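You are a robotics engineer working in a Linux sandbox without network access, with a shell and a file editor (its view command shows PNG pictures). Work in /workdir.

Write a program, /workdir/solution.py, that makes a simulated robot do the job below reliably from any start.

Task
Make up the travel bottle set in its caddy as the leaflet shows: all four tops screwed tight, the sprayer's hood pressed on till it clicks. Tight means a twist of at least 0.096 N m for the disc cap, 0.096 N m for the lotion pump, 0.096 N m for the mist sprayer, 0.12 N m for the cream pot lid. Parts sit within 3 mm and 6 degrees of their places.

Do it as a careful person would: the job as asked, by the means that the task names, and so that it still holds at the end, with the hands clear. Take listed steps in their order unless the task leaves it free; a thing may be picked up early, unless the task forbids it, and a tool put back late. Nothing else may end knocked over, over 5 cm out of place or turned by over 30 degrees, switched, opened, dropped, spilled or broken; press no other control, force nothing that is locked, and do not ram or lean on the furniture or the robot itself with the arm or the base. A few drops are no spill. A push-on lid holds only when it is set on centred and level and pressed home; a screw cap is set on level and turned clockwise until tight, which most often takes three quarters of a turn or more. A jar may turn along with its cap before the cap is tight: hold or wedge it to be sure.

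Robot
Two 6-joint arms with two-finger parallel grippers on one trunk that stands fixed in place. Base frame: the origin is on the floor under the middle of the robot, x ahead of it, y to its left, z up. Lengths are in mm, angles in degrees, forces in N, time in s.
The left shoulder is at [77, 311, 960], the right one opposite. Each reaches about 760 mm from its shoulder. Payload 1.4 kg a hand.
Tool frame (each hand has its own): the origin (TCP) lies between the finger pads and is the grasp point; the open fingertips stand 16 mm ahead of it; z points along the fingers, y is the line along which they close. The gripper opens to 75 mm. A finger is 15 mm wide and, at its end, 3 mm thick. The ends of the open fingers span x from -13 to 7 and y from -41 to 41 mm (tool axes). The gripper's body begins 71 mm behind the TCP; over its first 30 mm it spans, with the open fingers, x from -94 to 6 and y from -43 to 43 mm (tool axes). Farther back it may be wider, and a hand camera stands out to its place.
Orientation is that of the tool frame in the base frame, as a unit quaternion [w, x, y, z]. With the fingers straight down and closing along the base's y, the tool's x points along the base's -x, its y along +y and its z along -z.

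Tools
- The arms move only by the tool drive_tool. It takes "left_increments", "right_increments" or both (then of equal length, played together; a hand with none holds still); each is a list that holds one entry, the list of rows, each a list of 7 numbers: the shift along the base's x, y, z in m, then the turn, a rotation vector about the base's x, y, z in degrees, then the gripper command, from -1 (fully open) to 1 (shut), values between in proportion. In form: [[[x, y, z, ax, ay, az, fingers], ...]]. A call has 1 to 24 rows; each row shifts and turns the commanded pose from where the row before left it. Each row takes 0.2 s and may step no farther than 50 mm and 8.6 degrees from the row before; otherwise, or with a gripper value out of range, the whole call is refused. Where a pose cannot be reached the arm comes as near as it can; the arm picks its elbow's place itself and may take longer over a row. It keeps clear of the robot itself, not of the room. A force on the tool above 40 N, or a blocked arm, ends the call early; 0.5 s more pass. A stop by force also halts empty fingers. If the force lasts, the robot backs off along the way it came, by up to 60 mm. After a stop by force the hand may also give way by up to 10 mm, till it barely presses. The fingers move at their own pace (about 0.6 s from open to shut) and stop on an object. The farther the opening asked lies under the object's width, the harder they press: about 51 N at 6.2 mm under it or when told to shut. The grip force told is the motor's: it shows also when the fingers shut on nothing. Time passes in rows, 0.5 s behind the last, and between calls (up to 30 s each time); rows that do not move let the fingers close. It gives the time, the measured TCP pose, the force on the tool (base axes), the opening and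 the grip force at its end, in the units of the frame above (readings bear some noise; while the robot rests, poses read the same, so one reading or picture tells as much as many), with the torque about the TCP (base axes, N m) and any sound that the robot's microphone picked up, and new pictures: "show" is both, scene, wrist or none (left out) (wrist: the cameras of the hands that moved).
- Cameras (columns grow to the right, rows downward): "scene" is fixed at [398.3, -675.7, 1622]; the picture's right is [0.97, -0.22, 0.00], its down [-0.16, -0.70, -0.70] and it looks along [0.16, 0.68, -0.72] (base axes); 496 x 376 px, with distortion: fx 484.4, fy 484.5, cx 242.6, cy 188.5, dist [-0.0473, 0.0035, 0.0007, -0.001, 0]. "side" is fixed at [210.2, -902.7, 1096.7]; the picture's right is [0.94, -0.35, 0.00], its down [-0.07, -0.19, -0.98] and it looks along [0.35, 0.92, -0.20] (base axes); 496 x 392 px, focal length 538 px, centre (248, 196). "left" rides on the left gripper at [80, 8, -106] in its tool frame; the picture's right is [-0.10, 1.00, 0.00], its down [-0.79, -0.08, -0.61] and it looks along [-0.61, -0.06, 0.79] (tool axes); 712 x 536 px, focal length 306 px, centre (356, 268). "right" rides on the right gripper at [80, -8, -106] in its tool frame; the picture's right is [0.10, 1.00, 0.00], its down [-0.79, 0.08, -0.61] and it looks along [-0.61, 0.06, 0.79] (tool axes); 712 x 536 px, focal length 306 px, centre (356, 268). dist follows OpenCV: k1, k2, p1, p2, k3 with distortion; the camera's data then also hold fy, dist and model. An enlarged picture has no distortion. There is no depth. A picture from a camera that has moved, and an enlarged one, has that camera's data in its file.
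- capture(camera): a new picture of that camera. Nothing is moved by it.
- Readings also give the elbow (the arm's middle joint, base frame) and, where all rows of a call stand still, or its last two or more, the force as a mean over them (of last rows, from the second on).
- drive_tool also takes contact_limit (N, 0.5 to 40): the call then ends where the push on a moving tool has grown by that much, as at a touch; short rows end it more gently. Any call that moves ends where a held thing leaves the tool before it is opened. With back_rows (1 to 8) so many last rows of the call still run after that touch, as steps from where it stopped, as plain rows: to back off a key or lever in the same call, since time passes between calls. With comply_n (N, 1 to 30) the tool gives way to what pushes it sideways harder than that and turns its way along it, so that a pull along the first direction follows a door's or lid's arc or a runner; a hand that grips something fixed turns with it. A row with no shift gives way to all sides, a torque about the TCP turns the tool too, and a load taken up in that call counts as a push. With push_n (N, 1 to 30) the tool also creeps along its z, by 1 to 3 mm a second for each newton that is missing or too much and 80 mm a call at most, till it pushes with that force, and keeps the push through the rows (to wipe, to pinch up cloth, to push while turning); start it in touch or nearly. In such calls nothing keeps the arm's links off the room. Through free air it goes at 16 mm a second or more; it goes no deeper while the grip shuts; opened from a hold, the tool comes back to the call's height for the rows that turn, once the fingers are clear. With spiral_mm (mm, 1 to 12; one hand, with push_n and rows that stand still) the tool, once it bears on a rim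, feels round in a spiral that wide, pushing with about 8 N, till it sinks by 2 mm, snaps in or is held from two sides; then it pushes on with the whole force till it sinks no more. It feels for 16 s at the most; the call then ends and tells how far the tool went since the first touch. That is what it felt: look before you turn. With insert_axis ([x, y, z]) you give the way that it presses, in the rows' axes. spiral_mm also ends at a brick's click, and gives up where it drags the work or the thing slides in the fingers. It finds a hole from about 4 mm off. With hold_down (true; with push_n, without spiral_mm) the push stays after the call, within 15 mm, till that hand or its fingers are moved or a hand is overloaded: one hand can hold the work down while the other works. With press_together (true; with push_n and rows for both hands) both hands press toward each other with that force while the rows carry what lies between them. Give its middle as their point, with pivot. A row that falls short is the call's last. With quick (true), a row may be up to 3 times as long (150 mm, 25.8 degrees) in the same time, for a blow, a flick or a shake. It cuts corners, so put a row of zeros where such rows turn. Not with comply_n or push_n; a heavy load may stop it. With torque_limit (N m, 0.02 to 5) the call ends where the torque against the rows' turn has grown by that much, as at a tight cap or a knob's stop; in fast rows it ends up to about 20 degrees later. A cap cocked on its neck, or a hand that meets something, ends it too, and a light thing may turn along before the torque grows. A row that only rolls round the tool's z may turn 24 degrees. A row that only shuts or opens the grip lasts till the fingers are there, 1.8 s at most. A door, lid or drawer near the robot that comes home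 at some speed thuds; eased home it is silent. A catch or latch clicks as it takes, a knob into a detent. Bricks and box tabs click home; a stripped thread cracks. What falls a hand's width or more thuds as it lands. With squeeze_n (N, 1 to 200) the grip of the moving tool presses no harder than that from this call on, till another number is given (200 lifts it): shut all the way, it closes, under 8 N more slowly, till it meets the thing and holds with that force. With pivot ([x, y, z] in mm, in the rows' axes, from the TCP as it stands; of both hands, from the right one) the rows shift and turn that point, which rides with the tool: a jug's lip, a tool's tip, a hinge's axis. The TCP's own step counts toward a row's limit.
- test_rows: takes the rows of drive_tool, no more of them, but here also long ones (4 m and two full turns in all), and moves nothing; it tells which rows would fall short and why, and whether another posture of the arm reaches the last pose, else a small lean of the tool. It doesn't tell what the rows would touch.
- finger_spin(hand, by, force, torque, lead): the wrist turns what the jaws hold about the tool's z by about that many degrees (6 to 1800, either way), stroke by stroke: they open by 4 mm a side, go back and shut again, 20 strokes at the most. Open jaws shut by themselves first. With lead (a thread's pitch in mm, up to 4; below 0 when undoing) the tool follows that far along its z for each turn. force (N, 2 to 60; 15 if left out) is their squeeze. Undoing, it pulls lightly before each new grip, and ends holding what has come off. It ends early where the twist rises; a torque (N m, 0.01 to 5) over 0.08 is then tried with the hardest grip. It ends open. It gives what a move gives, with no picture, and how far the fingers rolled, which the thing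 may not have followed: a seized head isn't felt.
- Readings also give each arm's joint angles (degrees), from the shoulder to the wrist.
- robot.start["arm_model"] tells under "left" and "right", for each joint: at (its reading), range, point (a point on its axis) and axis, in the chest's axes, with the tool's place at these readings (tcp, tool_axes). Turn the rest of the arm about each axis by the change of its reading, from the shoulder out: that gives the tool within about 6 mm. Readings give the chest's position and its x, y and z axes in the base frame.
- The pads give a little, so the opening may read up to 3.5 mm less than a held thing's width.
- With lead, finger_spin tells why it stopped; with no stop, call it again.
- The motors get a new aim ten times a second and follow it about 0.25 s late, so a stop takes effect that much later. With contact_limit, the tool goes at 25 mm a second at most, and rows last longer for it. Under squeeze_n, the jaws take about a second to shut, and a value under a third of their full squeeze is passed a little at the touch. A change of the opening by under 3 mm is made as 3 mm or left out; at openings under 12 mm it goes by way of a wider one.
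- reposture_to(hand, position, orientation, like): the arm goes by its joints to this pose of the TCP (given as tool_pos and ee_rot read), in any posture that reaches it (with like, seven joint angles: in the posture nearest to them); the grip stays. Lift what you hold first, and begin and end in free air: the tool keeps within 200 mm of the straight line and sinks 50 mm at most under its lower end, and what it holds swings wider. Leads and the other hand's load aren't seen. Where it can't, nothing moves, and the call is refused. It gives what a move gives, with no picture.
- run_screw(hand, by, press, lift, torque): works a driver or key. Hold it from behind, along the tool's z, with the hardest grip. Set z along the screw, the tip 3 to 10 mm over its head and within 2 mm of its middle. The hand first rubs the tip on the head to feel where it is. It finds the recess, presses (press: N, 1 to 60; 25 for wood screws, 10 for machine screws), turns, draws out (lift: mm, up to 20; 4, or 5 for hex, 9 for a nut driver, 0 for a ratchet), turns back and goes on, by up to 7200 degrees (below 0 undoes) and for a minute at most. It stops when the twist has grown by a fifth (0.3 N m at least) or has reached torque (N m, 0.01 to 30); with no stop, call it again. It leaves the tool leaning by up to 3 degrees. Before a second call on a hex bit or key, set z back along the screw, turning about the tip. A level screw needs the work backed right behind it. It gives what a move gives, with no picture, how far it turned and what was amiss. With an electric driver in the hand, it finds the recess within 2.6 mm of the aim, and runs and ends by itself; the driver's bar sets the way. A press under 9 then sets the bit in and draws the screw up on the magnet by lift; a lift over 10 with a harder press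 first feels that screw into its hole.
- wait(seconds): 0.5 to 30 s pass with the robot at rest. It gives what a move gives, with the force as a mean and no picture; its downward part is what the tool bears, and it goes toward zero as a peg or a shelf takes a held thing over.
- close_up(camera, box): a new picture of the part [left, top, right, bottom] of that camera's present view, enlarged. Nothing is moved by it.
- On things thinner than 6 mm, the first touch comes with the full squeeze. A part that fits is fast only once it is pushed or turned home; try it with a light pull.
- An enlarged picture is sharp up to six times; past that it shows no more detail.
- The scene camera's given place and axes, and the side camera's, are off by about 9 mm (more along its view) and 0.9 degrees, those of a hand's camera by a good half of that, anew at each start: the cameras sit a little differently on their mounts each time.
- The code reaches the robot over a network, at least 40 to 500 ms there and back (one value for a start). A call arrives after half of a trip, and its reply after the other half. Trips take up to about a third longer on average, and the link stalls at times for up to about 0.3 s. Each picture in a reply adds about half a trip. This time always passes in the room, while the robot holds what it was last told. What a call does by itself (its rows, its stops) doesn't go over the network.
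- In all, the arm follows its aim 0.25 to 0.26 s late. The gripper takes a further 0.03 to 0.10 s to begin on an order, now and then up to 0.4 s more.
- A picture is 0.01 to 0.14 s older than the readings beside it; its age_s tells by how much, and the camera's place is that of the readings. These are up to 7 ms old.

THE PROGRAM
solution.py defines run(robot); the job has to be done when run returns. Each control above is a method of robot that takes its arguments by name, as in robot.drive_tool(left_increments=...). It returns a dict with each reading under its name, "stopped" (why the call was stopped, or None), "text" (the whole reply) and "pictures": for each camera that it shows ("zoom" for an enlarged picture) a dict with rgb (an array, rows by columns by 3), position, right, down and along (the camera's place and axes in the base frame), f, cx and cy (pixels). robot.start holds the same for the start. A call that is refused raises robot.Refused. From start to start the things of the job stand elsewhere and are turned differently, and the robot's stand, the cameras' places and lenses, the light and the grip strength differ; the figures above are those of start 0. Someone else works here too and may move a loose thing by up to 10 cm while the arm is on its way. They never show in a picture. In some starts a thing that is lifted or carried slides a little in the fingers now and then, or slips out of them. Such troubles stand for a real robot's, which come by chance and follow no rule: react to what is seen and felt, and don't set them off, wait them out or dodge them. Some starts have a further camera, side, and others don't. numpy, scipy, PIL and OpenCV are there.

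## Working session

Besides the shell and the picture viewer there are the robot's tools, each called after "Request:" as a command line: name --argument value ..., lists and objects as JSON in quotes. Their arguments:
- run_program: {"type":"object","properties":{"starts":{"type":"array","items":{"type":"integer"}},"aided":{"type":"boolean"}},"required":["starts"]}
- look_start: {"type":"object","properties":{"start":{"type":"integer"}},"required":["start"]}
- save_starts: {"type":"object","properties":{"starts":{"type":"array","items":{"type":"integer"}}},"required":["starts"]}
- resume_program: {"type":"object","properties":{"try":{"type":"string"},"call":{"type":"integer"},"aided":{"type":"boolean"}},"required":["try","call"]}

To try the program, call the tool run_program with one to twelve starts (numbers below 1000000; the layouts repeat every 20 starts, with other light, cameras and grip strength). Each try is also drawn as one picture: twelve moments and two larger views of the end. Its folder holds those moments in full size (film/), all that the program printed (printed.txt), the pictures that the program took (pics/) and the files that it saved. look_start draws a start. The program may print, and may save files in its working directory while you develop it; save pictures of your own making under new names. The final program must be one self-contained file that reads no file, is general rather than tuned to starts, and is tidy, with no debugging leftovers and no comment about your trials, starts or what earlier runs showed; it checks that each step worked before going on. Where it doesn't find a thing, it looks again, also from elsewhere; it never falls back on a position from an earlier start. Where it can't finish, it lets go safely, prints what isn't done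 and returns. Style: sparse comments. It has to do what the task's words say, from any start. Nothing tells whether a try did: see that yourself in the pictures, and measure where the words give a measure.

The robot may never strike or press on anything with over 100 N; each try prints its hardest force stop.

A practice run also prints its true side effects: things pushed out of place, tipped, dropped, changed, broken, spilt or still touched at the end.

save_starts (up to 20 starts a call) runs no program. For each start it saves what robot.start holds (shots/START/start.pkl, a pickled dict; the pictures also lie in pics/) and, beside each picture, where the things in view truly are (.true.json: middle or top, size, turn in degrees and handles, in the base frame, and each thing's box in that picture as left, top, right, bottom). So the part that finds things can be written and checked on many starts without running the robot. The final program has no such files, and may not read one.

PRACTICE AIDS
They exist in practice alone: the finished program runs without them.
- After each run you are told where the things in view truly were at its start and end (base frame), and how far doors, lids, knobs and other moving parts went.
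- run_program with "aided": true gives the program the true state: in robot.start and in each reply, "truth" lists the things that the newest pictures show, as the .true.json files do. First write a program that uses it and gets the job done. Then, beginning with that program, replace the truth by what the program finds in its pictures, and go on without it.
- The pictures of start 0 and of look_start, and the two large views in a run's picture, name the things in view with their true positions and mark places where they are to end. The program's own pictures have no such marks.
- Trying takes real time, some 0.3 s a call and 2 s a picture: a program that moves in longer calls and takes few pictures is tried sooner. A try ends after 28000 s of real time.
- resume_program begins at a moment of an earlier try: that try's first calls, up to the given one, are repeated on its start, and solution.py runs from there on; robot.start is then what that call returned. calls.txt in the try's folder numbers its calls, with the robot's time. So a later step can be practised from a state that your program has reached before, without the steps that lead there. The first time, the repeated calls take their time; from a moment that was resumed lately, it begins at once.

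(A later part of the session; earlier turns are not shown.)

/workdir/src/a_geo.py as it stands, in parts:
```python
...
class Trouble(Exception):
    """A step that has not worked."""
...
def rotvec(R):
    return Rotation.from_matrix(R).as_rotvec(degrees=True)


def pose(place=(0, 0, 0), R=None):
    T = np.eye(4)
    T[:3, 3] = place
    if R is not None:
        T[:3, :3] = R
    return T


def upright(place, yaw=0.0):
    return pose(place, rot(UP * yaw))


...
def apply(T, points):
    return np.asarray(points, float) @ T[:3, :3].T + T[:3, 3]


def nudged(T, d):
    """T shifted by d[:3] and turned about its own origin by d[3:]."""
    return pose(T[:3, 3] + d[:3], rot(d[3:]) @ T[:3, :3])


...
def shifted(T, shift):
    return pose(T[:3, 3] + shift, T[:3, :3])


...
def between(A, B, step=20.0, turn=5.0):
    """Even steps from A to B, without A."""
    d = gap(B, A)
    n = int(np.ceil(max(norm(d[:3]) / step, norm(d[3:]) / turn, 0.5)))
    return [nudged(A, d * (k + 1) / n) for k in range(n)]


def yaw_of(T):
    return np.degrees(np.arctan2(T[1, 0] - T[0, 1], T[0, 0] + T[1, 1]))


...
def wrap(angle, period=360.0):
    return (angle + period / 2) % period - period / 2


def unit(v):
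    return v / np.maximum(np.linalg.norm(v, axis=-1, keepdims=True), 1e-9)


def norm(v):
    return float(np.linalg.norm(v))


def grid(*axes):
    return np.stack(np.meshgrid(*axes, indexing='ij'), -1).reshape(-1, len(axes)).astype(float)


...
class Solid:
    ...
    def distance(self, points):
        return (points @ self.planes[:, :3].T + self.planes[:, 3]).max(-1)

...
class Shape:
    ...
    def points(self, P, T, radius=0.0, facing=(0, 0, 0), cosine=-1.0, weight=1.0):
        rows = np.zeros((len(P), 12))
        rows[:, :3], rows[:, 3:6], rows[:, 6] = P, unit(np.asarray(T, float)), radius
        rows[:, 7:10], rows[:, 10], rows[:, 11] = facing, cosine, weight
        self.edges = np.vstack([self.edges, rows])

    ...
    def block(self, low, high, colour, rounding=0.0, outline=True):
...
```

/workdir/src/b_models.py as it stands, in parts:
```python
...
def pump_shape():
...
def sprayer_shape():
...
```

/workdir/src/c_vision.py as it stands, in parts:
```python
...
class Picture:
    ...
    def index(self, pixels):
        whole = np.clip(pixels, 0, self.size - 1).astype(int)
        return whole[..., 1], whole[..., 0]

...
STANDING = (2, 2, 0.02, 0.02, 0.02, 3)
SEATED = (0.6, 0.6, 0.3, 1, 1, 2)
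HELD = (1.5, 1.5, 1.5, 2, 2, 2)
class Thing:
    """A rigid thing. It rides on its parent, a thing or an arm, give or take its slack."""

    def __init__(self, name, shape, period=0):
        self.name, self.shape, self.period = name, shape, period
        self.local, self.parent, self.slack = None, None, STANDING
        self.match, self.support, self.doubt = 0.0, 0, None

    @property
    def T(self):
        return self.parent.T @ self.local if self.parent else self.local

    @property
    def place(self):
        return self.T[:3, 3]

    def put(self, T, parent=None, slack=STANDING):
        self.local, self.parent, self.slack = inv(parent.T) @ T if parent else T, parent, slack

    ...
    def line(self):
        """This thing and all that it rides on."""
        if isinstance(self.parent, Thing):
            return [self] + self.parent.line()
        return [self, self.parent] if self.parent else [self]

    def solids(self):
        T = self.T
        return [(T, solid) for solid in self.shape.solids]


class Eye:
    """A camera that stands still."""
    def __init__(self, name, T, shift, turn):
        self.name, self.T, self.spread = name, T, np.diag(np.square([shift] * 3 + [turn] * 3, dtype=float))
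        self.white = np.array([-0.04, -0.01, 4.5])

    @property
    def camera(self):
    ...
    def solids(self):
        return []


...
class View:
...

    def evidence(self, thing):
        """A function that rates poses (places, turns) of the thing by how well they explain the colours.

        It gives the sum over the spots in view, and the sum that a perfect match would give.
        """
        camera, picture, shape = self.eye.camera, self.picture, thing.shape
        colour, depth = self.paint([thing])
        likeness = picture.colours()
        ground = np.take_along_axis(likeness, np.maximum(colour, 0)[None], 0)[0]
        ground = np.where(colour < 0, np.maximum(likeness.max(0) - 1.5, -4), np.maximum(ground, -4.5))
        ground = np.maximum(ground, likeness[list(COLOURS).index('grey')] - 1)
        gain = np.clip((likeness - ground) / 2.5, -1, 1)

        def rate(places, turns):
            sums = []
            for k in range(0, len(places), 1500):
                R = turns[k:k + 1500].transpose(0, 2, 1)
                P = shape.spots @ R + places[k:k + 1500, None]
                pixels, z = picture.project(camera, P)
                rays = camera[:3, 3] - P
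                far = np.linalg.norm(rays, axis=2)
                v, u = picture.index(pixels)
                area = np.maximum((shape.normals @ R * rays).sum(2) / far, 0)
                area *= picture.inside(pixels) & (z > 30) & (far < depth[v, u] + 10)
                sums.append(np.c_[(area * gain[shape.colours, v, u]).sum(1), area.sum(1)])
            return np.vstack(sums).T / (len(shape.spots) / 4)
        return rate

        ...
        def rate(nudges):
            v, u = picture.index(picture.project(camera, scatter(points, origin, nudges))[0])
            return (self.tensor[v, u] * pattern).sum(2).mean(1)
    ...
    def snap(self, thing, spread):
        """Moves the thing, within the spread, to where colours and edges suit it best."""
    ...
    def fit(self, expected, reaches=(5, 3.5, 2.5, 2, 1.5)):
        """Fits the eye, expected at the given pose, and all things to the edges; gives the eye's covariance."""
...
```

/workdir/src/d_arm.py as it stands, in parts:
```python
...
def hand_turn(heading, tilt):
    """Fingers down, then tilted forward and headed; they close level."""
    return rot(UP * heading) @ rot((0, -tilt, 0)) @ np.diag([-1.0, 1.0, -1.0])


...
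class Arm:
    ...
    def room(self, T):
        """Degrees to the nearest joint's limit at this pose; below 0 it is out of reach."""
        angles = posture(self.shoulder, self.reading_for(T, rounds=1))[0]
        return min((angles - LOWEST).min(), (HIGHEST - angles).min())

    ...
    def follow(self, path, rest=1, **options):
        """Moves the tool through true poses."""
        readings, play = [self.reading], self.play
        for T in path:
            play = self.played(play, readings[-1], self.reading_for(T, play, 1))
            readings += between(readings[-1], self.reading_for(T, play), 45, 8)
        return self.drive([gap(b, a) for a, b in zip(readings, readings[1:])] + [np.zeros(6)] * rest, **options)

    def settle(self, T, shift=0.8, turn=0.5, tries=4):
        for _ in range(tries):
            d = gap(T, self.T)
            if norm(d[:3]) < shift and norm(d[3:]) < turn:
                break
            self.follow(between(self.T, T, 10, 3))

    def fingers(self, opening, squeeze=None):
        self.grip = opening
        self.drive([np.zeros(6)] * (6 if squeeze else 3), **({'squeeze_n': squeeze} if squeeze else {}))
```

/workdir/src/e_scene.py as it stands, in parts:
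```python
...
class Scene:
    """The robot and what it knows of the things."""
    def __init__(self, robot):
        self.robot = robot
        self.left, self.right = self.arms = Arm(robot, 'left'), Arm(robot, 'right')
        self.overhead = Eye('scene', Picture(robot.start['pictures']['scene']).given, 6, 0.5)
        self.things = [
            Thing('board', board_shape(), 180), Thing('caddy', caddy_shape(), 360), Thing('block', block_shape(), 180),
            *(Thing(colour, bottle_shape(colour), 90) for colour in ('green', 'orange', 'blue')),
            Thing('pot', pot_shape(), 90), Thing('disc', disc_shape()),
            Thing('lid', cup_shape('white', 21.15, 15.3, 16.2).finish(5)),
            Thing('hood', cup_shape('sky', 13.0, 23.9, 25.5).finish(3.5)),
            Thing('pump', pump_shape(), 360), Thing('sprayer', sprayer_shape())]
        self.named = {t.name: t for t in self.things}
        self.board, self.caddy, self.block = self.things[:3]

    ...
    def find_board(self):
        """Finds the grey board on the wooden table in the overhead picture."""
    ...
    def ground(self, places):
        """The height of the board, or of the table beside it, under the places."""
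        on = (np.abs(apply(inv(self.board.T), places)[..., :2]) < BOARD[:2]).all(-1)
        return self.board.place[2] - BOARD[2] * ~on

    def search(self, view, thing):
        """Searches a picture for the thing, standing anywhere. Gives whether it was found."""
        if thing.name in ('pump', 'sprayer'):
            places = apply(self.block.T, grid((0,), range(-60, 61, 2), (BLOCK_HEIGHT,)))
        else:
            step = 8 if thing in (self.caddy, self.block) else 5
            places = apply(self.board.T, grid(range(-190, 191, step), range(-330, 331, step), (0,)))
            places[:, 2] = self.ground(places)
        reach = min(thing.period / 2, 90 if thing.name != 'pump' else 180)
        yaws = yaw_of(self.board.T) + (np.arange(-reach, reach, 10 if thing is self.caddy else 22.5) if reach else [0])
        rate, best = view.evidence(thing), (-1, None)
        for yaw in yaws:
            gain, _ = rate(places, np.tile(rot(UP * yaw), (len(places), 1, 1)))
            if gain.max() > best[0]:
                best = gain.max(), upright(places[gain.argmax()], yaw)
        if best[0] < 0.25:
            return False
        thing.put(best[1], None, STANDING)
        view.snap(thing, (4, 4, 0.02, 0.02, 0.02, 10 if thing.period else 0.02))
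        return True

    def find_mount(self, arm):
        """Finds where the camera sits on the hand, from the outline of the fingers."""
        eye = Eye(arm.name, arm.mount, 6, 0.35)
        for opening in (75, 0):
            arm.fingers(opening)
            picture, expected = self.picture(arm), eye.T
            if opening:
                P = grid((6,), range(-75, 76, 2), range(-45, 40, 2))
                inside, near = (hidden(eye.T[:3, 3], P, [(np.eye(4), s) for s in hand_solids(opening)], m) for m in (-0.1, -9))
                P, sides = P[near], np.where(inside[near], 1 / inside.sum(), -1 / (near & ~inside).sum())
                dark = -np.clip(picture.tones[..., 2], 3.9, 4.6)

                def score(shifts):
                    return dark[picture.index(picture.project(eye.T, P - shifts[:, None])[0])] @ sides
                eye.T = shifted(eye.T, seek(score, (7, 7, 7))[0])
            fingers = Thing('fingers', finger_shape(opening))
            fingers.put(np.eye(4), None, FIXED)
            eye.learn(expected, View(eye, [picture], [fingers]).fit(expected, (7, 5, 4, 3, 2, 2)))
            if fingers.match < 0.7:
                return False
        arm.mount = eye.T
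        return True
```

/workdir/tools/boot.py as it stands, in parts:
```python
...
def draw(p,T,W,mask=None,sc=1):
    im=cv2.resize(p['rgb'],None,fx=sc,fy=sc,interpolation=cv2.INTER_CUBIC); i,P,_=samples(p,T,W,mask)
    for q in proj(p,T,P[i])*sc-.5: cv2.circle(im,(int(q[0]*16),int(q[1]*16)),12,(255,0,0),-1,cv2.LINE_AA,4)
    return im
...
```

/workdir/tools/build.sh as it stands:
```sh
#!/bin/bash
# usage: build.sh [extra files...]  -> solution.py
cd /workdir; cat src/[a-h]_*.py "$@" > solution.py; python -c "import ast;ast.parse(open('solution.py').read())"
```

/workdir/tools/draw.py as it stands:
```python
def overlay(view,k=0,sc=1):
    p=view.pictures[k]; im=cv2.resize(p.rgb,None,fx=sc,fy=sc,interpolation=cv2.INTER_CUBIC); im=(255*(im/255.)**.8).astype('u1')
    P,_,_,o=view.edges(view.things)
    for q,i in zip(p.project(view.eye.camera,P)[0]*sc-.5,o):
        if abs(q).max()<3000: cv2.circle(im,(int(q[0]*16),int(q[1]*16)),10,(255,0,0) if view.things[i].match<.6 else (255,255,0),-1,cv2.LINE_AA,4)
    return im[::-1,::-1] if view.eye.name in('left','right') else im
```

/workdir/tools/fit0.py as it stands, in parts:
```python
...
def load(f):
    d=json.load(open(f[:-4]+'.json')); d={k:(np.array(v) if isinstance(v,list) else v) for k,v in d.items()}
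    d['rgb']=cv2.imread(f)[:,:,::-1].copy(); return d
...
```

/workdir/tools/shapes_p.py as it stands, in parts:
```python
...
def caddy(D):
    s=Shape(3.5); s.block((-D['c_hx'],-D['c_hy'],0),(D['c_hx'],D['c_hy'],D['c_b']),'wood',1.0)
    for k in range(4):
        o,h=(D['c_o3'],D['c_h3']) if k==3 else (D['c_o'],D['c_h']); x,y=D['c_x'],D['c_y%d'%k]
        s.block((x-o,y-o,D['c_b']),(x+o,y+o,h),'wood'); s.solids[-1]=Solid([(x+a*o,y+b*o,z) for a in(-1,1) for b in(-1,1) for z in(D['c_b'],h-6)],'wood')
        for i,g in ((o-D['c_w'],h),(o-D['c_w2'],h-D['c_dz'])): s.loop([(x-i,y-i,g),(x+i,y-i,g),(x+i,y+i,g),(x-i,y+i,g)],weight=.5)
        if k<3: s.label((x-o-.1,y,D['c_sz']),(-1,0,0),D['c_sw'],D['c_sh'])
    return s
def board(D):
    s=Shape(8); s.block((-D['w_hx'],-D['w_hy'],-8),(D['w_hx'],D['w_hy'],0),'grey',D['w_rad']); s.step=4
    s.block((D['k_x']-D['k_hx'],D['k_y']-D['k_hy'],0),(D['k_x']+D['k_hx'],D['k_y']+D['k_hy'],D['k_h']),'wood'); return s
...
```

View /tmp/b0.png

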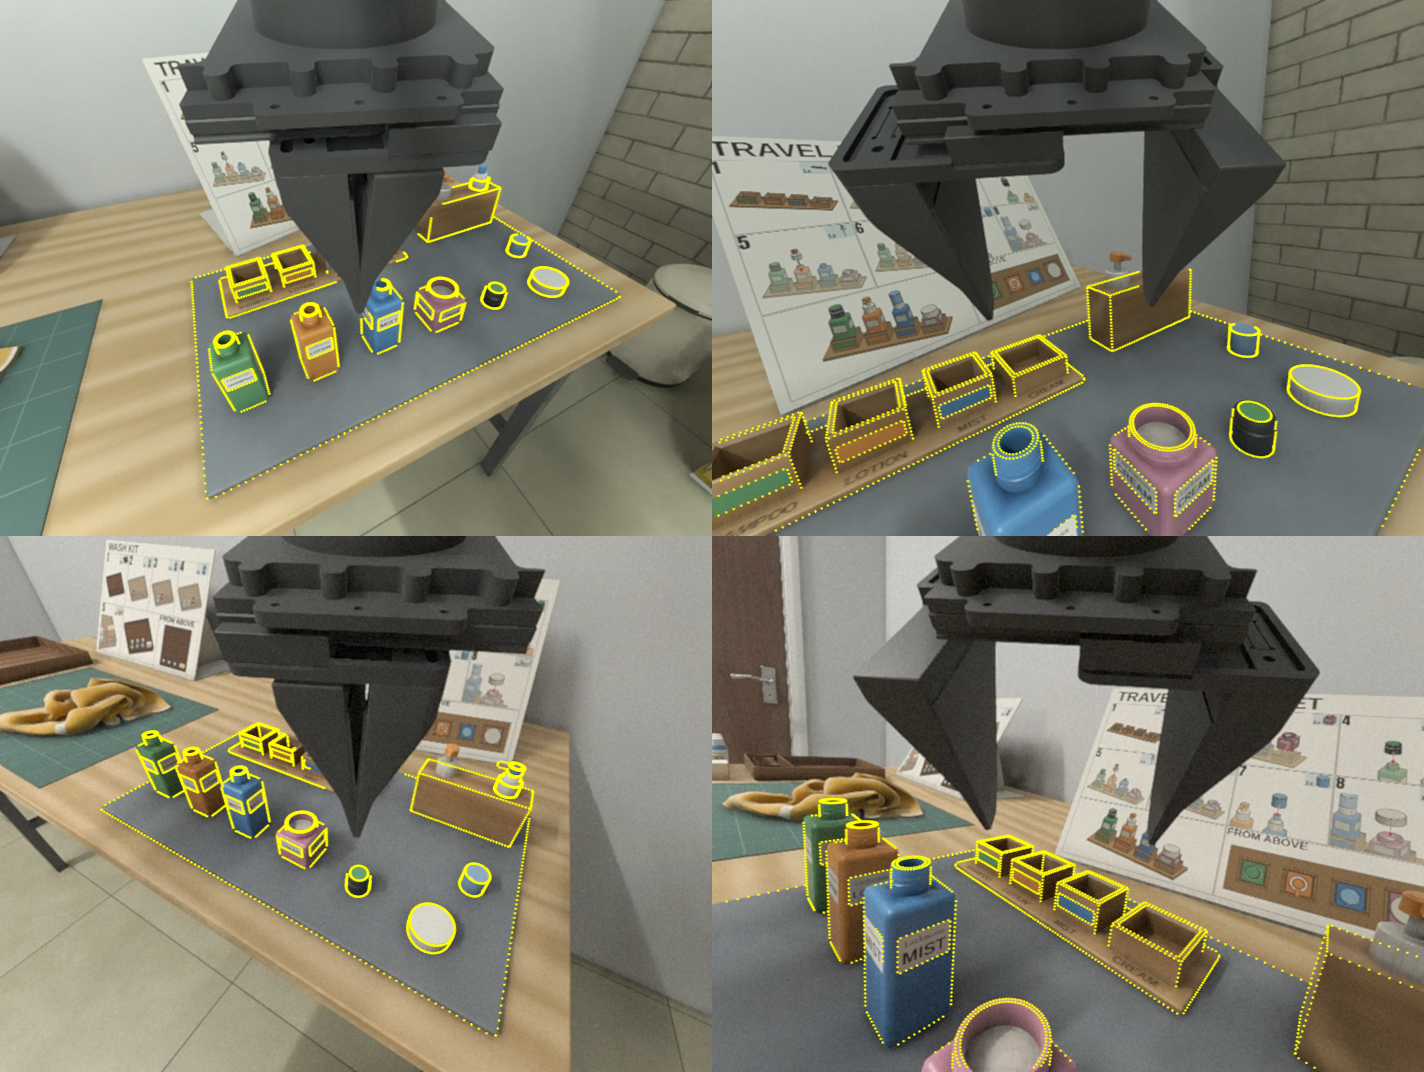

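```bash
cd /workdir/src; python - <<'E'
s=open('c_vision.py').read()
s=s.replace("""        self.white = np.array([-0.04, -0.01, 4.5])

    @property""","""        self.white, self.masks = np.array([-0.04, -0.01, 4.5]), []

    @property""").replace("""    def solids(self):
        return []
""","""    def solids(self):
        return self.masks
""")
s=s.replace("""    @property
    def things(self):""","""    def freeze(self):
        \"\"\"Keeps the view usable after its arm has moved on.\"\"\"
        eye = Eye(self.eye.name, self.eye.camera, 1, 0.2)
        eye.white, eye.masks, self.eye = self.eye.white, self.eye.solids(), eye
        return self

    @property
    def things(self):""")
s=s.replace("def evidence(self, thing):","def evidence(self, thing, most=400):")
s=s.replace("""        gain = np.clip((likeness - ground) / 2.5, -1, 1)
""","""        gain = np.clip((likeness - ground) / 2.5, -1, 1)
        every = 1 + len(shape.spots) // most
        spots, normals, colours = shape.spots[::every], shape.normals[::every], shape.colours[::every]
        worth = np.where(colours == list(COLOURS).index('white'), 0.3, 1.0)
""")
s=s.replace("P = shape.spots @ R","P = spots @ R").replace("np.maximum((shape.normals @ R * rays).sum(2) / far, 0)","np.maximum((normals @ R * rays).sum(2) / far, 0) * worth").replace("gain[shape.colours, v, u]","gain[colours, v, u]").replace("/ (len(shape.spots) / 4)","/ (worth.sum() / 4)")
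open('c_vision.py','w').write(s)
s=open('e_scene.py').read()
a=s.index("    def search("); b=s.index("    def find_mount")
s=s[:a]+'''    def search(self, views, thing):
        """Searches the views for the thing, standing anywhere. Gives whether it was found."""
        if thing.name in ('pump', 'sprayer'):
            places = apply(self.block.T, grid((0,), range(-60, 61, 2), (BLOCK_HEIGHT,)))
        else:
            step = 10 if thing in (self.caddy, self.block) else 6
            places = apply(self.board.T, grid(range(-190, 191, step), range(-330, 331, step), (0,)))
            places[:, 2] = self.ground(places)
        for other in self.things[3:]:
            if other is not thing and other.local is not None:
                places = places[np.linalg.norm(places - other.place, axis=1) > 20]
        reach = {'caddy': 60, 'block': 60}.get(thing.name, thing.period / 2)
        yaws = yaw_of(self.board.T) + (np.arange(-reach, reach, 10 if reach == 60 else 30) if reach else np.zeros(1))
        rates, best = [view.evidence(thing, 200) for view in views], (-1, None)
        for yaw in yaws:
            turns = np.tile(rot(UP * yaw), (len(places), 1, 1))
            gain = sum(rate(places, turns)[0] for rate in rates)
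            if gain.max() > best[0]:
                best = gain.max(), upright(places[gain.argmax()], yaw)
        if best[0] < 0.4:
            return False
        thing.put(best[1], None, STANDING)
        clearest = views[np.argmax([rate(best[1][None, :3, 3], best[1][None, :3, :3])[0][0] for rate in rates])]
        clearest.snap(thing, (4, 4, 0.02, 0.02, 0.02, 10 if thing.period else 0.02))
        return True

'''+s[b:]
s=s.replace("Thing('pump', pump_shape(), 360), Thing('sprayer', sprayer_shape())]","Thing('sprayer', sprayer_shape()), Thing('pump', pump_shape(), 360)]")
open('e_scene.py','w').write(s)
E
cat > f_motion.py <<'E'


# ---------------------------------------------------------------- moving among the things

PAD_CORNER = np.array([6.0, 0.0, 16.0])


def grip_pose(place, heading, tilt, height, past):
    """The tool's pose with the pads' lowest corner so high over a place, and so far past it."""
    R = hand_turn(heading, tilt)
    return pose(place + height * UP + past * rot(UP * heading)[:, 0] - R @ PAD_CORNER, R)


class Mover(Scene):

    def clearance(self, arm, T, opening=None, ignore=(), load=True):
        """The least gap between the hand, with what it holds, and anything else."""
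        P = arm.points(opening)
        if arm.held and load:
            shape = arm.held.shape
            tube = grid((0,), (0,), range(-int(TUBE), 0, 6)) if arm.held.name in ('pump', 'sprayer') else np.zeros((0, 3))
            P = np.vstack([P, apply(arm.held.local, np.vstack([shape.spots, shape.corners, tube]))])
        P = apply(T, P)
        least = min(40.0, P[:, 2].min() - self.board.place[2] + BOARD[2])
        for thing in self.things:
            if thing.local is not None and thing not in ignore and arm not in thing.line():
                Q = apply(inv(thing.T), P)
                Q = Q[((Q > thing.shape.corners.min(0) - least) & (Q < thing.shape.corners.max(0) + least)).all(1)]
                if len(Q):
                    least = min([least] + [solid.distance(Q).min() for solid in thing.shape.solids])
        return least

    def route(self, arm, goal, margin=14):
        """The lowest clear way to the goal: up, across and down."""
        start = arm.T
        ends = [min(margin, self.clearance(arm, T) - 1.5) for T in (start, goal)]
        for lift in (None, 0, 15, 30, 50, 75, 100, 130):
            for back in (0, 40):
                stops = [start, goal]
                if lift is not None:
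                    z = max(start[2, 3], goal[2, 3]) + lift
                    stops[1:1] = [shifted(T, (z - T[2, 3]) * UP - back * unit(T[:3, 2] * (1, 1, 0))) for T in stops]
                legs = [between(a, b) for a, b in zip(stops, stops[1:]) if norm(gap(a, b)) > 1]
                path = [T for leg in legs for T in leg]
                needs = [min([margin] + [end + 0.15 * norm(T[:3, 3] - at[:3, 3]) for end, at in zip(ends, (start, goal))])
                         for T in path]
                if all(self.clearance(arm, T) >= need and arm.room(T) > -3 for T, need in zip(path, needs)):
                    return path
        raise Trouble(f'no clear way for the {arm.name} arm')

    def travel(self, arm, goal):
        path = self.route(arm, goal)
        stopped = arm.follow(path) if path else None
        if stopped:
            raise Trouble(f'the {arm.name} arm was stopped: {stopped}')

    def over_board(self, arm, x, y, z, heading, tilt):
        """A pose over the board; y and the heading are mirrored for the right arm."""
        return pose(apply(self.board.T, (x, y * arm.sign, z)), hand_turn(heading * arm.sign, tilt))

    def park(self, arm):
        self.travel(arm, pose(arm.shoulder + (310, 70 * arm.sign, 20), hand_turn(0, 60)))

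    def survey(self):
        """Calibrates both hands and finds all things."""
        for arm in self.arms:
            arm.follow(between(arm.T, pose(arm.shoulder + (330, 60 * arm.sign, 30), hand_turn(0, 70)), 30, 6))
            if not self.find_mount(arm):
                raise Trouble(f"the {arm.name} hand's fingers were not seen")
        if not self.find_board():
            raise Trouble('the board was not found')
        views = []
        for arm in self.arms:
            for stand in ((-165, 130, 230, -20, 12), (-60, 150, 200, -20, 18), (-130, 60, 190, 5, 30)):
                self.travel(arm, self.over_board(arm, *stand))
                views.append(self.look(arm).freeze())
            self.park(arm)
        for thing in self.things[1:]:
            if not self.search(views, thing):
                raise Trouble(f'the {thing.name} was not found')
        for view in views:
            view.fit(view.eye.T)
E
cat > ../tools/dev.py <<'E'


# ================================================================ dev hooks
import pickle, time, os, traceback, sys
np.set_printoptions(precision=2, suppress=True, linewidth=220)
exec(open('/workdir/tools/draw.py').read())
LOG = open('log.txt', 'w')
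def say(*a): print(*a, file=LOG, flush=True)
class Spy:
    def __init__(s, robot):
        s.r, s.start, s.Refused, s.n, s.t = robot, robot.start, robot.Refused, 0, 0
        s.f = open('calls.pkl', 'wb'); s.keep('start', {}, robot.start)
    def keep(s, name, k, r):
        r = dict(r); r['pictures'] = {c: {a: b for a, b in p.items() if a != 'rgb'} for c, p in (r.get('pictures') or {}).items()}
        pickle.dump((name, k, r), s.f); s.f.flush()
    def __getattr__(s, name):
        def call(**k):
            r = getattr(s.r, name)(**k); s.n += 1; s.keep(name, k, r); s.t = r.get('time', s.t)
            extra = {a: b for a, b in r.items() if a not in s.start and a not in ('truth',) and b}
            if r.get('stopped') or (extra and name not in('capture','close_up')): say('  #%d' % s.n, name, 'stopped:', r.get('stopped'), extra)
            return r
        return call
_look = Scene.look
def look(self, eye, *things, **k):
    T0, before = eye.T, {t: t.T for t in self.things if t.local is not None}; t0 = time.time()
    v = _look(self, eye, *things, **k); n = self.robot.n
    say('#%d t=%.0f look %s innov' % (n, self.robot.t, eye.name), gap(eye.T, T0), ' '.join('%s:%.2f/%d%s' % (t.name, t.match, t.support, gap(t.T, before[t]).round(1) if t in things or t.parent is eye else '') for t in v.things if t.support and (t in things or t.match < .6 or t.parent is eye or t is self.board)), '%.1fs' % (time.time() - t0))
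    os.makedirs('ov', exist_ok=True)
    cv2.imwrite('ov/%03d.jpg' % n, np.hstack([overlay(v, i) for i in range(len(v.pictures))])[:, :, ::-1], [1, 85])
    return v
Scene.look = look
def save_state(S, tag):
    pickle.dump(dict(n=S.robot.n, things={t.name: (t.local, t.parent and t.parent.name, t.slack) for t in S.things},
        arms={a.name: {k: (v if k != 'held' else v and v.name) for k, v in vars(a).items() if k not in ('robot', 'reply')} for a in S.arms}, over=vars(S.overhead),
        extra={k: v for k, v in vars(S).items() if k in ('home', 'done')}), open('state_%s.pkl' % tag, 'wb'))
    say('STATE', tag, 'call', S.robot.n)
def load_state(S, path):
    d = pickle.load(open(path, 'rb')); nodes = {**S.named, 'left': S.left, 'right': S.right, None: None}
    for k, (l, p, sl) in d['things'].items(): S.named[k].local, S.named[k].parent, S.named[k].slack = l, nodes[p], sl
    for a in S.arms: vars(a).update(d['arms'][a.name]); a.held = nodes[a.held]
    vars(S.overhead).update(d['over']); vars(S).update(d['extra'])
def guarded(f):
    def run(robot):
        try: f(Spy(robot))
        except Exception: say(traceback.format_exc()); print(traceback.format_exc()[-300:])
    return run
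E
cat > ../tools/x1.py <<'E'
def st(a,tag=''): say('   ',tag,'#%d'%a.robot.n,a.T[:3,3],'F',a.force,'M',a.torque,'open',a.opening,a.squeeze)
@guarded
def run(robot):
    S=Mover(robot); S.survey(); B=inv(S.board.T)
    say({t.name:(apply(B,t.place)+(575,25,0)).round(1).tolist()+[round(yaw_of(t.T)-yaw_of(S.board.T),1)] for t in S.things})
    a=S.left
    for name in ('green','orange','blue','pot'):
        t=S.named[name]; tilt=50; h=42 if name!='pot' else 24
        a.grip=62
        hd=lambda: wrap(yaw_of(t.T),90)
        G=lambda: grip_pose(t.place,hd(),tilt,h,8)
        S.travel(a,G()@pose((0,0,-55))); S.look(a,t)
        a.follow(between(a.T,G(),10,3)); st(a,'in'); say('   err',gap(G(),a.T)); S.look(a,t); a.settle(G()); say('   err',gap(G(),a.T))
        a.fingers(0,20); st(a,'grip'); t.put(t.T,a,HELD); a.held=t; S.look(a,t)
        a.follow(between(a.T,shifted(a.T,40*UP),10)); st(a,'lift')
        y,half,top=POCKETS[name]
        def goal(z): return S.caddy.T@upright((0,y,z),90*round((yaw_of(t.T)-yaw_of(S.caddy.T))/90))@inv(t.local)
        say('room',a.room(goal(top+12)),a.room(goal(6)))
        S.travel(a,goal(top+14)); say('   err',gap(goal(top+14),a.T)); S.look(a,t,S.caddy)
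        a.follow(between(a.T,goal(top+6),5,2)); say('   err',gap(goal(top+6),a.T)); a.settle(goal(top+5)); S.look(a,t,S.caddy); say('   err',gap(goal(top+5),a.T)); a.settle(goal(top+4))
        for z in list(np.arange(top-2,8,-6))+[6.5,5]:
            a.follow(between(a.T,goal(z),3,2)); st(a,'z%.0f'%z); say('   err',gap(goal(z),a.T))
        S.look(a,t,S.caddy); say('seat',gap(t.T,goal(6)@t.local))
        a.fingers(54); a.held=None; t.put(t.T,S.caddy,SEATED); a.follow(between(a.T,a.T@pose((0,0,-60)),10)); S.look(a,t,S.caddy)
        say('rel',(inv(S.caddy.T)@t.T)[:3,3],rotvec((inv(S.caddy.T)@t.T)[:3,:3]))
    save_state(S,'seated')
    a.grip=0; P=apply(S.board.T,(-100,120,0)); G=grip_pose(P,-20,20,12,0)
    S.travel(a,G); S.look(a); a.settle(G)
    for z in np.arange(8,-7,-1.5):
        a.follow([nudged(a.T,np.array([0,0,-1.5,0,0,0.]))]); say('touch',apply(a.T,PAD_CORNER)[2]-P[2],a.force)
        if z<2.5: S.look(a); say('   seen',apply(a.T,PAD_CORNER)[2]-P[2])
    a.follow(between(a.T,shifted(a.T,60*UP)))
E
cd ..; tools/build.sh tools/dev.py tools/x1.py
```

```text
(no output)
```

Request:
run_program --starts '[0,1]'

```text
start 0: the program ran to its end; ended at 299 s after 169 calls; force stops 0; side effects: none; picture: runs/008_start0/film.png
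truly, at the start (base frame, mm): green refill bottle middle [500.0, 235.0, 792.0], turned -90.0 degrees; orange refill bottle middle [500.0, 160.0, 792.0], turned -90.0 degrees; blue refill bottle middle [500.0, 85.0, 792.0], turned -90.0 degrees; pink cream pot middle [500.0, 5.0, 773.0], turned -90.0 degrees; disc cap middle [490.0, -75.0, 760.0], turned -90.0 degrees; lotion pump middle [656.0, -110.0, 803.0], turned -90.0 degrees; mist sprayer middle [660.0, -185.0, 802.0], turned -90.0 degrees; sprayer hood middle [555.0, -185.0, 761.0], turned 180.0 degrees; cream pot lid middle [480.0, -160.0, 756.0], turned -90.0 degrees; hair towel middle [576.0, 576.0, 763.0], its own corners [[556.0, 567.0, 745.0], [682.0, 479.0, 748.0], [667.0, 660.0, 745.0], [465.0, 712.0, 745.0]], 33% lying open
truly, at the end (base frame, mm): green refill bottle middle [692.0, 207.0, 787.0], turned -89.0 degrees; orange refill bottle middle [652.0, 143.0, 798.0], turned -89.0 degrees; blue refill bottle middle [653.0, 79.0, 798.0], turned -89.0 degrees; pink cream pot middle [655.0, 13.0, 779.0], turned -89.0 degrees; disc cap middle [490.0, -75.0, 760.0], turned -90.0 degrees; lotion pump middle [657.0, -110.0, 803.0], turned -90.0 degrees; mist sprayer middle [660.0, -185.0, 802.0], turned -90.0 degrees; sprayer hood middle [555.0, -185.0, 761.0], turned 180.0 degrees; cream pot lid middle [480.0, -160.0, 756.0], turned -90.0 degrees; bottle caddy middle [653.0, 112.0, 765.0], turned -89.0 degrees; grey work board middle [575.0, 25.0, 777.0], turned -90.0 degrees; small roller middle [698.0, -15.0, 489.0], turned 180.0 degrees; bottle leaflet middle [898.0, 35.0, 873.0], turned -76.0 degrees; hair towel middle [576.0, 576.0, 763.0], its own corners [[556.0, 567.0, 745.0], [682.0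, 479.0, 748.0], [667.0, 660.0, 745.0], [465.0, 712.0, 745.0]], 33% lying open; small roller middle [698.0, -73.0, 489.0], turned 180.0 degrees

start 1: the program ran to its end; ended at 307 s after 169 calls; force stops 1, the hardest at 40 N; side effects: none; picture: runs/008_start1/film.png
truly, at the start (base frame, mm): green refill bottle middle [500.0, 235.0, 792.0], turned -90.0 degrees; orange refill bottle middle [500.0, 160.0, 792.0], turned -90.0 degrees; blue refill bottle middle [500.0, 85.0, 792.0], turned -90.0 degrees; pink cream pot middle [500.0, 5.0, 773.0], turned -90.0 degrees; disc cap middle [490.0, -75.0, 760.0], turned -90.0 degrees; lotion pump middle [656.0, -110.0, 803.0], turned -90.0 degrees; mist sprayer middle [660.0, -185.0, 802.0], turned -90.0 degrees; sprayer hood middle [555.0, -185.0, 761.0], turned 180.0 degrees; cream pot lid middle [480.0, -160.0, 756.0], turned -90.0 degrees; grey work board middle [575.0, 25.0, 777.0], turned -90.0 degrees; bottle caddy middle [655.0, 110.0, 765.0], turned -90.0 degrees
truly, at the end (base frame, mm): green refill bottle middle [597.0, 211.0, 798.0], turned -90.0 degrees; orange refill bottle middle [597.0, 146.0, 798.0], turned -90.0 degrees; blue refill bottle middle [499.0, 75.0, 765.0], turned -86.0 degrees; pink cream pot middle [541.0, -37.0, 773.0], turned -65.0 degrees; disc cap middle [490.0, -75.0, 760.0], turned -90.0 degrees; lotion pump middle [657.0, -110.0, 803.0], turned -90.0 degrees; mist sprayer middle [660.0, -185.0, 802.0], turned -90.0 degrees; sprayer hood middle [555.0, -185.0, 761.0], turned 180.0 degrees; cream pot lid middle [480.0, -160.0, 756.0], turned -90.0 degrees; bottle caddy middle [597.0, 114.0, 765.0], turned -90.0 degrees; grey work board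 middle [575.0, 25.0, 777.0], turned -90.0 degrees; bottle leaflet middle [895.0, 158.0, 873.0], turned -79.0 degrees; hair towel middle [576.0, 576.0, 763.0], its own corners [[556.0, 567.0, 745.0], [682.0, 479.0, 748.0], [667.0, 660.0, 745.0], [465.0, 712.0, 745.0]], 33% lying open
```

```bash
cd /workdir; cut -c1-210 runs/008_start0/log.txt | head -110
```

```text
  #1 drive_tool stopped: None {"left joints allow a turn about the tool's z of": [110.0, -120.0]}
  #2 drive_tool stopped: None {'left_mean force': [0.47, 0.09, 0.22], 'right_mean force': [0.24, 0.27, 0.02], "left joints allow a turn about the tool's z of": [110.0, -120.0]}
  #4 drive_tool stopped: None {'left_mean force': [0.02, 0.05, -0.31], 'right_mean force': [0.22, 0.07, -0.19], "left joints allow a turn about the tool's z of": [110.0, -120.0]}
  #6 drive_tool stopped: None {"right joints allow a turn about the tool's z of": [120.0, -110.0]}
  #7 drive_tool stopped: None {'left_mean force': [-0.24, -0.16, -0.08], 'right_mean force': [-0.11, -0.19, 0.39], "right joints allow a turn about the tool's z of": [120.0, -110.0]}
  #9 drive_tool stopped: None {'left_mean force': [0.09, 0.06, 0.14], 'right_mean force': [0.06, -0.19, 0.76], "right joints allow a turn about the tool's z of": [120.0, -110.0]}
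  #12 drive_tool stopped: None {"left joints allow a turn about the tool's z of": [120.0, -120.0]}
#13 t=21 look left innov [ -2.06   0.89 -16.93   1.13   0.83   0.12] board:0.90/227 1.5s
  #14 drive_tool stopped: None {"left joints allow a turn about the tool's z of": [110.0, -120.0]}
#15 t=24 look left innov [-0.71 -0.6   0.4  -0.21  0.23  0.12] board:0.87/181 1.4s
  #16 drive_tool stopped: None {"left joints allow a turn about the tool's z of": [160.0, -80.0]}
#17 t=27 look left innov [-0.65 -1.1  -1.6  -0.12  0.06 -0.17] board:0.71/156 1.2s
  #18 drive_tool stopped: None {"left joints allow a turn about the tool's z of": [110.0, -130.0]}
  #19 drive_tool stopped: None {"right joints allow a turn about the tool's z of": [110.0, -130.0]}
#20 t=36 look right innov [ -3.23 -16.5  -23.88  -1.29   1.98   2.22] board:0.85/228 1.4s
  #21 drive_tool stopped: None {"right joints allow a turn about the tool's z of": [110.0, -120.0]}
#22 t=40 look right innov [-1.55  0.84  1.98 -0.15  0.03  0.07] board:0.81/192 1.6s
  #23 drive_tool stopped: None {"right joints allow a turn about the tool's z of": [70.0, -170.0]}
#24 t=43 look right innov [-0.77  0.52 -0.18 -0.27 -0.14  0.08] board:0.64/161 1.2s
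  #25 drive_tool stopped: None {"right joints allow a turn about the tool's z of": [130.0, -110.0]}
{'board': [575.0, 25.0, 0.0, np.float64(0.0)], 'caddy': [656.8, 109.3, -0.0, np.float64(1.0)], 'block': [660.0, -148.0, -0.0, np.float64(0.7)], 'green': [499.2, 233.5, -0.0, np.float64(0.8)], 'orange': [499.5, 
  #26 drive_tool stopped: None {"left joints allow a turn about the tool's z of": [130.0, -110.0]}
#27 t=78 look left innov [-1.91 -1.49 -1.5  -0.17 -0.01 -0.02] board:1.00/53 green:0.86/208[ 2.6  0.8  0.   0.   0.  -0.7] 2.0s
  #28 drive_tool stopped: None {"left joints allow a turn about the tool's z of": [130.0, -110.0]}
    in #28 [495.65 229.2  782.11] F [-0.2 -0.5 -0.8] M [ 0.01  0.03 -0.03] open 62.3 0.0
   err [ 2.62  1.59 -0.64  0.25 -0.04 -0.48]
#29 t=82 look left innov [-0.05 -0.87 -0.3  -0.08 -0.04 -0.14] board:1.00/46 green:0.86/160[ 0.3  0.3  0.   0.  -0.  -0.2] 1.0s
  #30 drive_tool stopped: None {"left joints allow a turn about the tool's z of": [120.0, -110.0]}
  #31 drive_tool stopped: None {"left joints allow a turn about the tool's z of": [120.0, -110.0]}
  #32 drive_tool stopped: None {"left joints allow a turn about the tool's z of": [120.0, -110.0]}
  #33 drive_tool stopped: None {"left joints allow a turn about the tool's z of": [120.0, -110.0]}
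   err [-0.98 -0.49  0.37 -0.1   0.11 -0.09]
  #34 drive_tool stopped: None {'left_mean force': [0.32, 0.13, 0.02], 'right_mean force': [0.37, 0.01, 0.24], "left joints allow a turn about the tool's z of": [120.0, -110.0]}
    grip #34 [499.13 231.84 780.82] F [0.4 1.2 0.6] M [ 0.   -0.01  0.  ] open 33.4 19.7
#35 t=92 look left innov [ 0.12  0.59 -0.02  0.05 -0.06  0.07] board:1.00/45 green:0.88/151[ 0.5  0.1  0.5 -0.8 -1.6 -0.1] 1.3s
  #36 drive_tool stopped: None {"left joints allow a turn about the tool's z of": [120.0, -110.0]}
    lift #36 [495.09 233.13 812.85] F [-0.4 -0.3 -0.6] M [ 0.01 -0.03  0.  ] open 33.4 19.6
room 47.0323771877821 49.416235438709336
  #37 drive_tool stopped: None {"left joints allow a turn about the tool's z of": [120.0, -110.0]}
   err [-2.56  0.87 -7.66  0.49  0.56 -0.26]
#38 t=98 look left innov [ 0.09 -0.02  2.15 -0.13 -0.22 -0.02] board:0.69/29 caddy:0.88/457[ 0.5  2.4 -0.  -0.   0.   0.6] green:0.63/188[ 10.3  -0.9  -4.6  -0.5 -10.8  -1. ] 1.4s
  #39 drive_tool stopped: None {"left joints allow a turn about the tool's z of": [120.0, -110.0]}
   err [-0.32  1.32  0.93 -0.29  0.32  0.37]
  #40 drive_tool stopped: None {"left joints allow a turn about the tool's z of": [130.0, -110.0]}
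#41 t=102 look left innov [-0.06 -1.27 -0.32 -0.01 -0.04 -0.08] board:0.98/41 caddy:0.94/542[ 0.1 -2.4  0.  -0.   0.  -0.1] green:0.89/193[ 6.6 -0.3 -0.7  0.5 -9.7  1. ] 1.4s
   err [ 4.21 -1.59  0.38 -0.67  9.45 -1.22]
  #42 drive_tool stopped: None {"left joints allow a turn about the tool's z of": [40.0, -20.0]}
  #43 drive_tool stopped: None {'left hand out of reach, approached as far as the arm can': 'row 2 (row 2: the arm is stretched; short by 8.0 mm and 2.0 degrees)', "left joints allow a turn about the tool's z o
  #44 drive_tool stopped: None {"left joints allow a turn about the tool's z of": [40.0, -20.0]}
  #45 drive_tool stopped: None {'left hand out of reach, approached as far as the arm can': 'row 1 (row 1: the arm is stretched; short by 7.0 mm and 1.0 degrees)', "left joints allow a turn about the tool's z o
  #46 drive_tool stopped: None {"left joints allow a turn about the tool's z of": [40.0, -20.0]}
    z32 #46 [653.2  202.81 824.06] F [-2.7  0.9 -0.1] M [ 0.02 -0.01 -0.02] open 33.4 19.5
   err [ 5.54 -1.83 -4.47  0.    0.69 -0.24]
  #47 drive_tool stopped: None {'left hand out of reach, approached as far as the arm can': 'row 3 (row 3: the arm is stretched; short by 4.0 mm and 0.0 degrees)', "left joints allow a turn about the tool's z o
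    z26 #47 [649.35 203.51 814.44] F [-0.9  0.5  3.7] M [0.04 0.24 0.02] open 33.4 19.3
   err [ 9.4  -2.53 -0.85 -0.28 -0.83 -0.21]
  #48 drive_tool stopped: None {'left hand out of reach, approached as far as the arm can': 'row 3 (row 3: the arm is stretched; short by 5.0 mm and 0.0 degrees)', "left joints allow a turn about the tool's z o
    z20 #48 [656.95 202.38 822.47] F [-1.5  0.7  5.6] M [0.14 0.08 0.02] open 33.4 18.7
   err [  1.79  -1.4  -14.87   0.07   1.28   0.02]
  #49 drive_tool stopped: None {'left hand out of reach, approached as far as the arm can': 'row 6 (row 6: the arm is stretched; short by 4.0 mm and 0.0 degrees)', "left joints allow a turn about the tool's z o
    z14 #49 [667.89 199.79 829.42] F [-3.8  0.5  3.7] M [-0.02  0.13 -0.02] open 33.4 19.6
   err [ -9.15   1.19 -27.82   0.79   4.35   0.13]
  #50 drive_tool stopped: None {'left hand out of reach, approached as far as the arm can': 'row 10 (row 10: the arm is stretched; short by 3.0 mm and 0.0 degrees)', "left joints allow a turn about the tool's z
    z6 #50 [671.47 199.12 809.44] F [-2.2  0.5  6.2] M [-0.01  0.22 -0.02] open 33.4 19.0
   err [-12.73   1.86 -15.14   0.83   4.34   0.01]
  #51 drive_tool stopped: None {"left joints allow a turn about the tool's z of": [0.0, -110.0]}
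    z5 #51 [674.68 198.69 800.47] F [-5.1  0.7  6.4] M [-0.01  0.11  0.05] open 33.4 19.1
   err [-15.95   2.29  -7.68   0.92   4.8   -0.14]
#52 t=120 look left innov [-0.97 -0.06  2.07  0.08  0.02 -0.05] board:0.40/47 caddy:0.68/502[ 1.6 -3.1 -0.  -0.  -0.   0.5] green:0.63/179[-2.9  2.5 10.3  2.3 12.8 -0.5] 1.7s
seat [17.59  2.32 16.69  1.36  8.05 -0.89]
  #53 drive_tool stopped: None {'left_mean force': [-5.94, 1.23, 3.83], 'right_mean force': [-0.06, -0.08, 0.34], "left joints allow a turn about the tool's z of": [0.0, -110.0]}
  #54 drive_tool stopped: None {"left joints allow a turn about the tool's z of": [130.0, -110.0]}
#55 t=125 look left innov [-0.07  0.19  0.5  -0.12  0.02  0.04] board:0.32/84 caddy:0.45/652[-15.6   6.5  -0.    0.    0.    0.5] green:0.27/179[-15.5   6.5   0.    0.5  -0.8   0.8] 1.5s
rel [-30.19 105.57 -24.96] [ 3.19 18.16 -0.32]
  #56 drive_tool stopped: None {"left joints allow a turn about the tool's z of": [140.0, -100.0]}
#57 t=131 look left innov [-0.18 -1.66 -0.3  -0.    0.16 -0.22] board:0.96/71 green:0.21/95 orange:0.83/208[ 0.6  0.2 -0.   0.  -0.  -0.5] 1.1s
  #58 drive_tool stopped: None {"left joints allow a turn about the tool's z of": [130.0, -100.0]}
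    in #58 [497.58 152.73 782.72] F [-1.   0.6  1.4] M [ 0.02  0.02 -0.03] open 62.5 0.0
   err [-0.61  3.34 -1.27 -0.48  0.12 -0.19]
#59 t=134 look left innov [ 0.21  0.85  0.22  0.02 -0.12  0.08] board:0.98/45 green:0.16/49 orange:0.90/161[-0.4 -0.5  0.  -0.   0.   0.7] 1.2s
  #60 drive_tool stopped: None {"left joints allow a turn about the tool's z of": [130.0, -100.0]}
  #61 drive_tool stopped: None {"left joints allow a turn about the tool's z of": [130.0, -100.0]}
  #62 drive_tool stopped: None {"left joints allow a turn about the tool's z of": [130.0, -100.0]}
  #63 drive_tool stopped: None {"left joints allow a turn about the tool's z of": [130.0, -100.0]}
   err [ 1.58 -0.29  0.96  0.02 -0.14 -0.2 ]
  #64 drive_tool stopped: None {'left_mean force': [-0.04, 0.24, -0.22], 'right_mean force': [0.19, 0.03, 0.21], "left joints allow a turn about the tool's z of": [130.0, -100.0]}
    grip #64 [495.01 155.67 780.49] F [0.1 0.6 0.1] M [-0.01  0.    0.  ] open 33.4 20.0
#65 t=143 look left innov [ 0.11  0.48 -0.36  0.05 -0.    0.03] board:1.00/45 green:0.25/64 orange:0.89/149[ 1.9  0.6  0.7  0.3 -1.5  0.8] 1.6s
  #66 drive_tool stopped: None {"left joints allow a turn about the tool's z of": [130.0, -100.0]}
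    lift #66 [494.12 156.28 815.19] F [-0.1  0.4 -1.5] M [ 0.02 -0.03 -0.02] open 33.4 19.5
room 43.07710068431339 45.58558175780183
  #67 drive_tool stopped: None {"left joints allow a turn about the tool's z of": [130.0, -100.0]}
   err [-2.59  0.69 -6.87  0.41  0.86 -0.21]
#68 t=149 look left innov [-0.13 -0.28 -0.83 -0.01  0.08 -0.09] board:1.00/42 caddy:0.88/513[-0.7  0.5  0.   0.  -0.   0.2] green:0.25/145 orange:0.93/149[-0.4 -0.6 -0.8 -0.2  0.2 -0.4] 1.5s
  #69 drive_tool stopped: None {"left joints allow a turn about the tool's z of": [130.0, -100.0]}
   err [ 0.05 -0.86 -0.82  0.13 -0.05 -0.2 ]
  #70 drive_tool stopped: None {"left joints allow a turn about the tool's z of": [130.0, -100.0]}
  #71 drive_tool stopped: None {"left joints allow a turn about the tool's z of": [130.0, -100.0]}
#72 t=154 look left innov [ 0.18  0.39  0.47 -0.04 -0.06  0.02] board:1.00/26 caddy:0.91/519[-0.4 -0.1 -0.   0.  -0.  -0.1] green:0.31/177 orange:0.93/147[-2.3  0.7  0.2  0.1  1.6  0.6] 1.5s
   err [ 0.36 -1.07 -0.51 -0.29 -1.55 -0.49]
  #73 drive_tool stopped: None {"left joints allow a turn about the tool's z of": [130.0, -100.0]}
  #74 drive_tool stopped: None {"left joints allow a turn about the tool's z of": [130.0, -100.0]}
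  #75 drive_tool stopped: None {"left joints allow a turn about the tool's z of": [130.0, -100.0]}
  #76 drive_tool stopped: None {"left joints allow a turn about the tool's z of": [130.0, -100.0]}
  #77 drive_tool stopped: None {"left joints allow a turn about the tool's z of": [130.0, -100.0]}
    z32 #77 [645.26 138.34 818.6 ] F [ 0.   0.7 -0.6] M [ 0.    0.01 -0.01] open 33.4 19.7
   err [-1.24  1.03 -6.97  0.23  0.48 -0.05]
  #78 drive_tool stopped: None {"left joints allow a turn about the tool's z of": [130.0, -100.0]}
    z26 #78 [644.49 138.73 811.36] F [-0.1 -0.1  2.9] M [0.01 0.08 0.01] open 33.4 20.0
   err [-0.47  0.63 -5.73  0.18  0.9   0.23]
```

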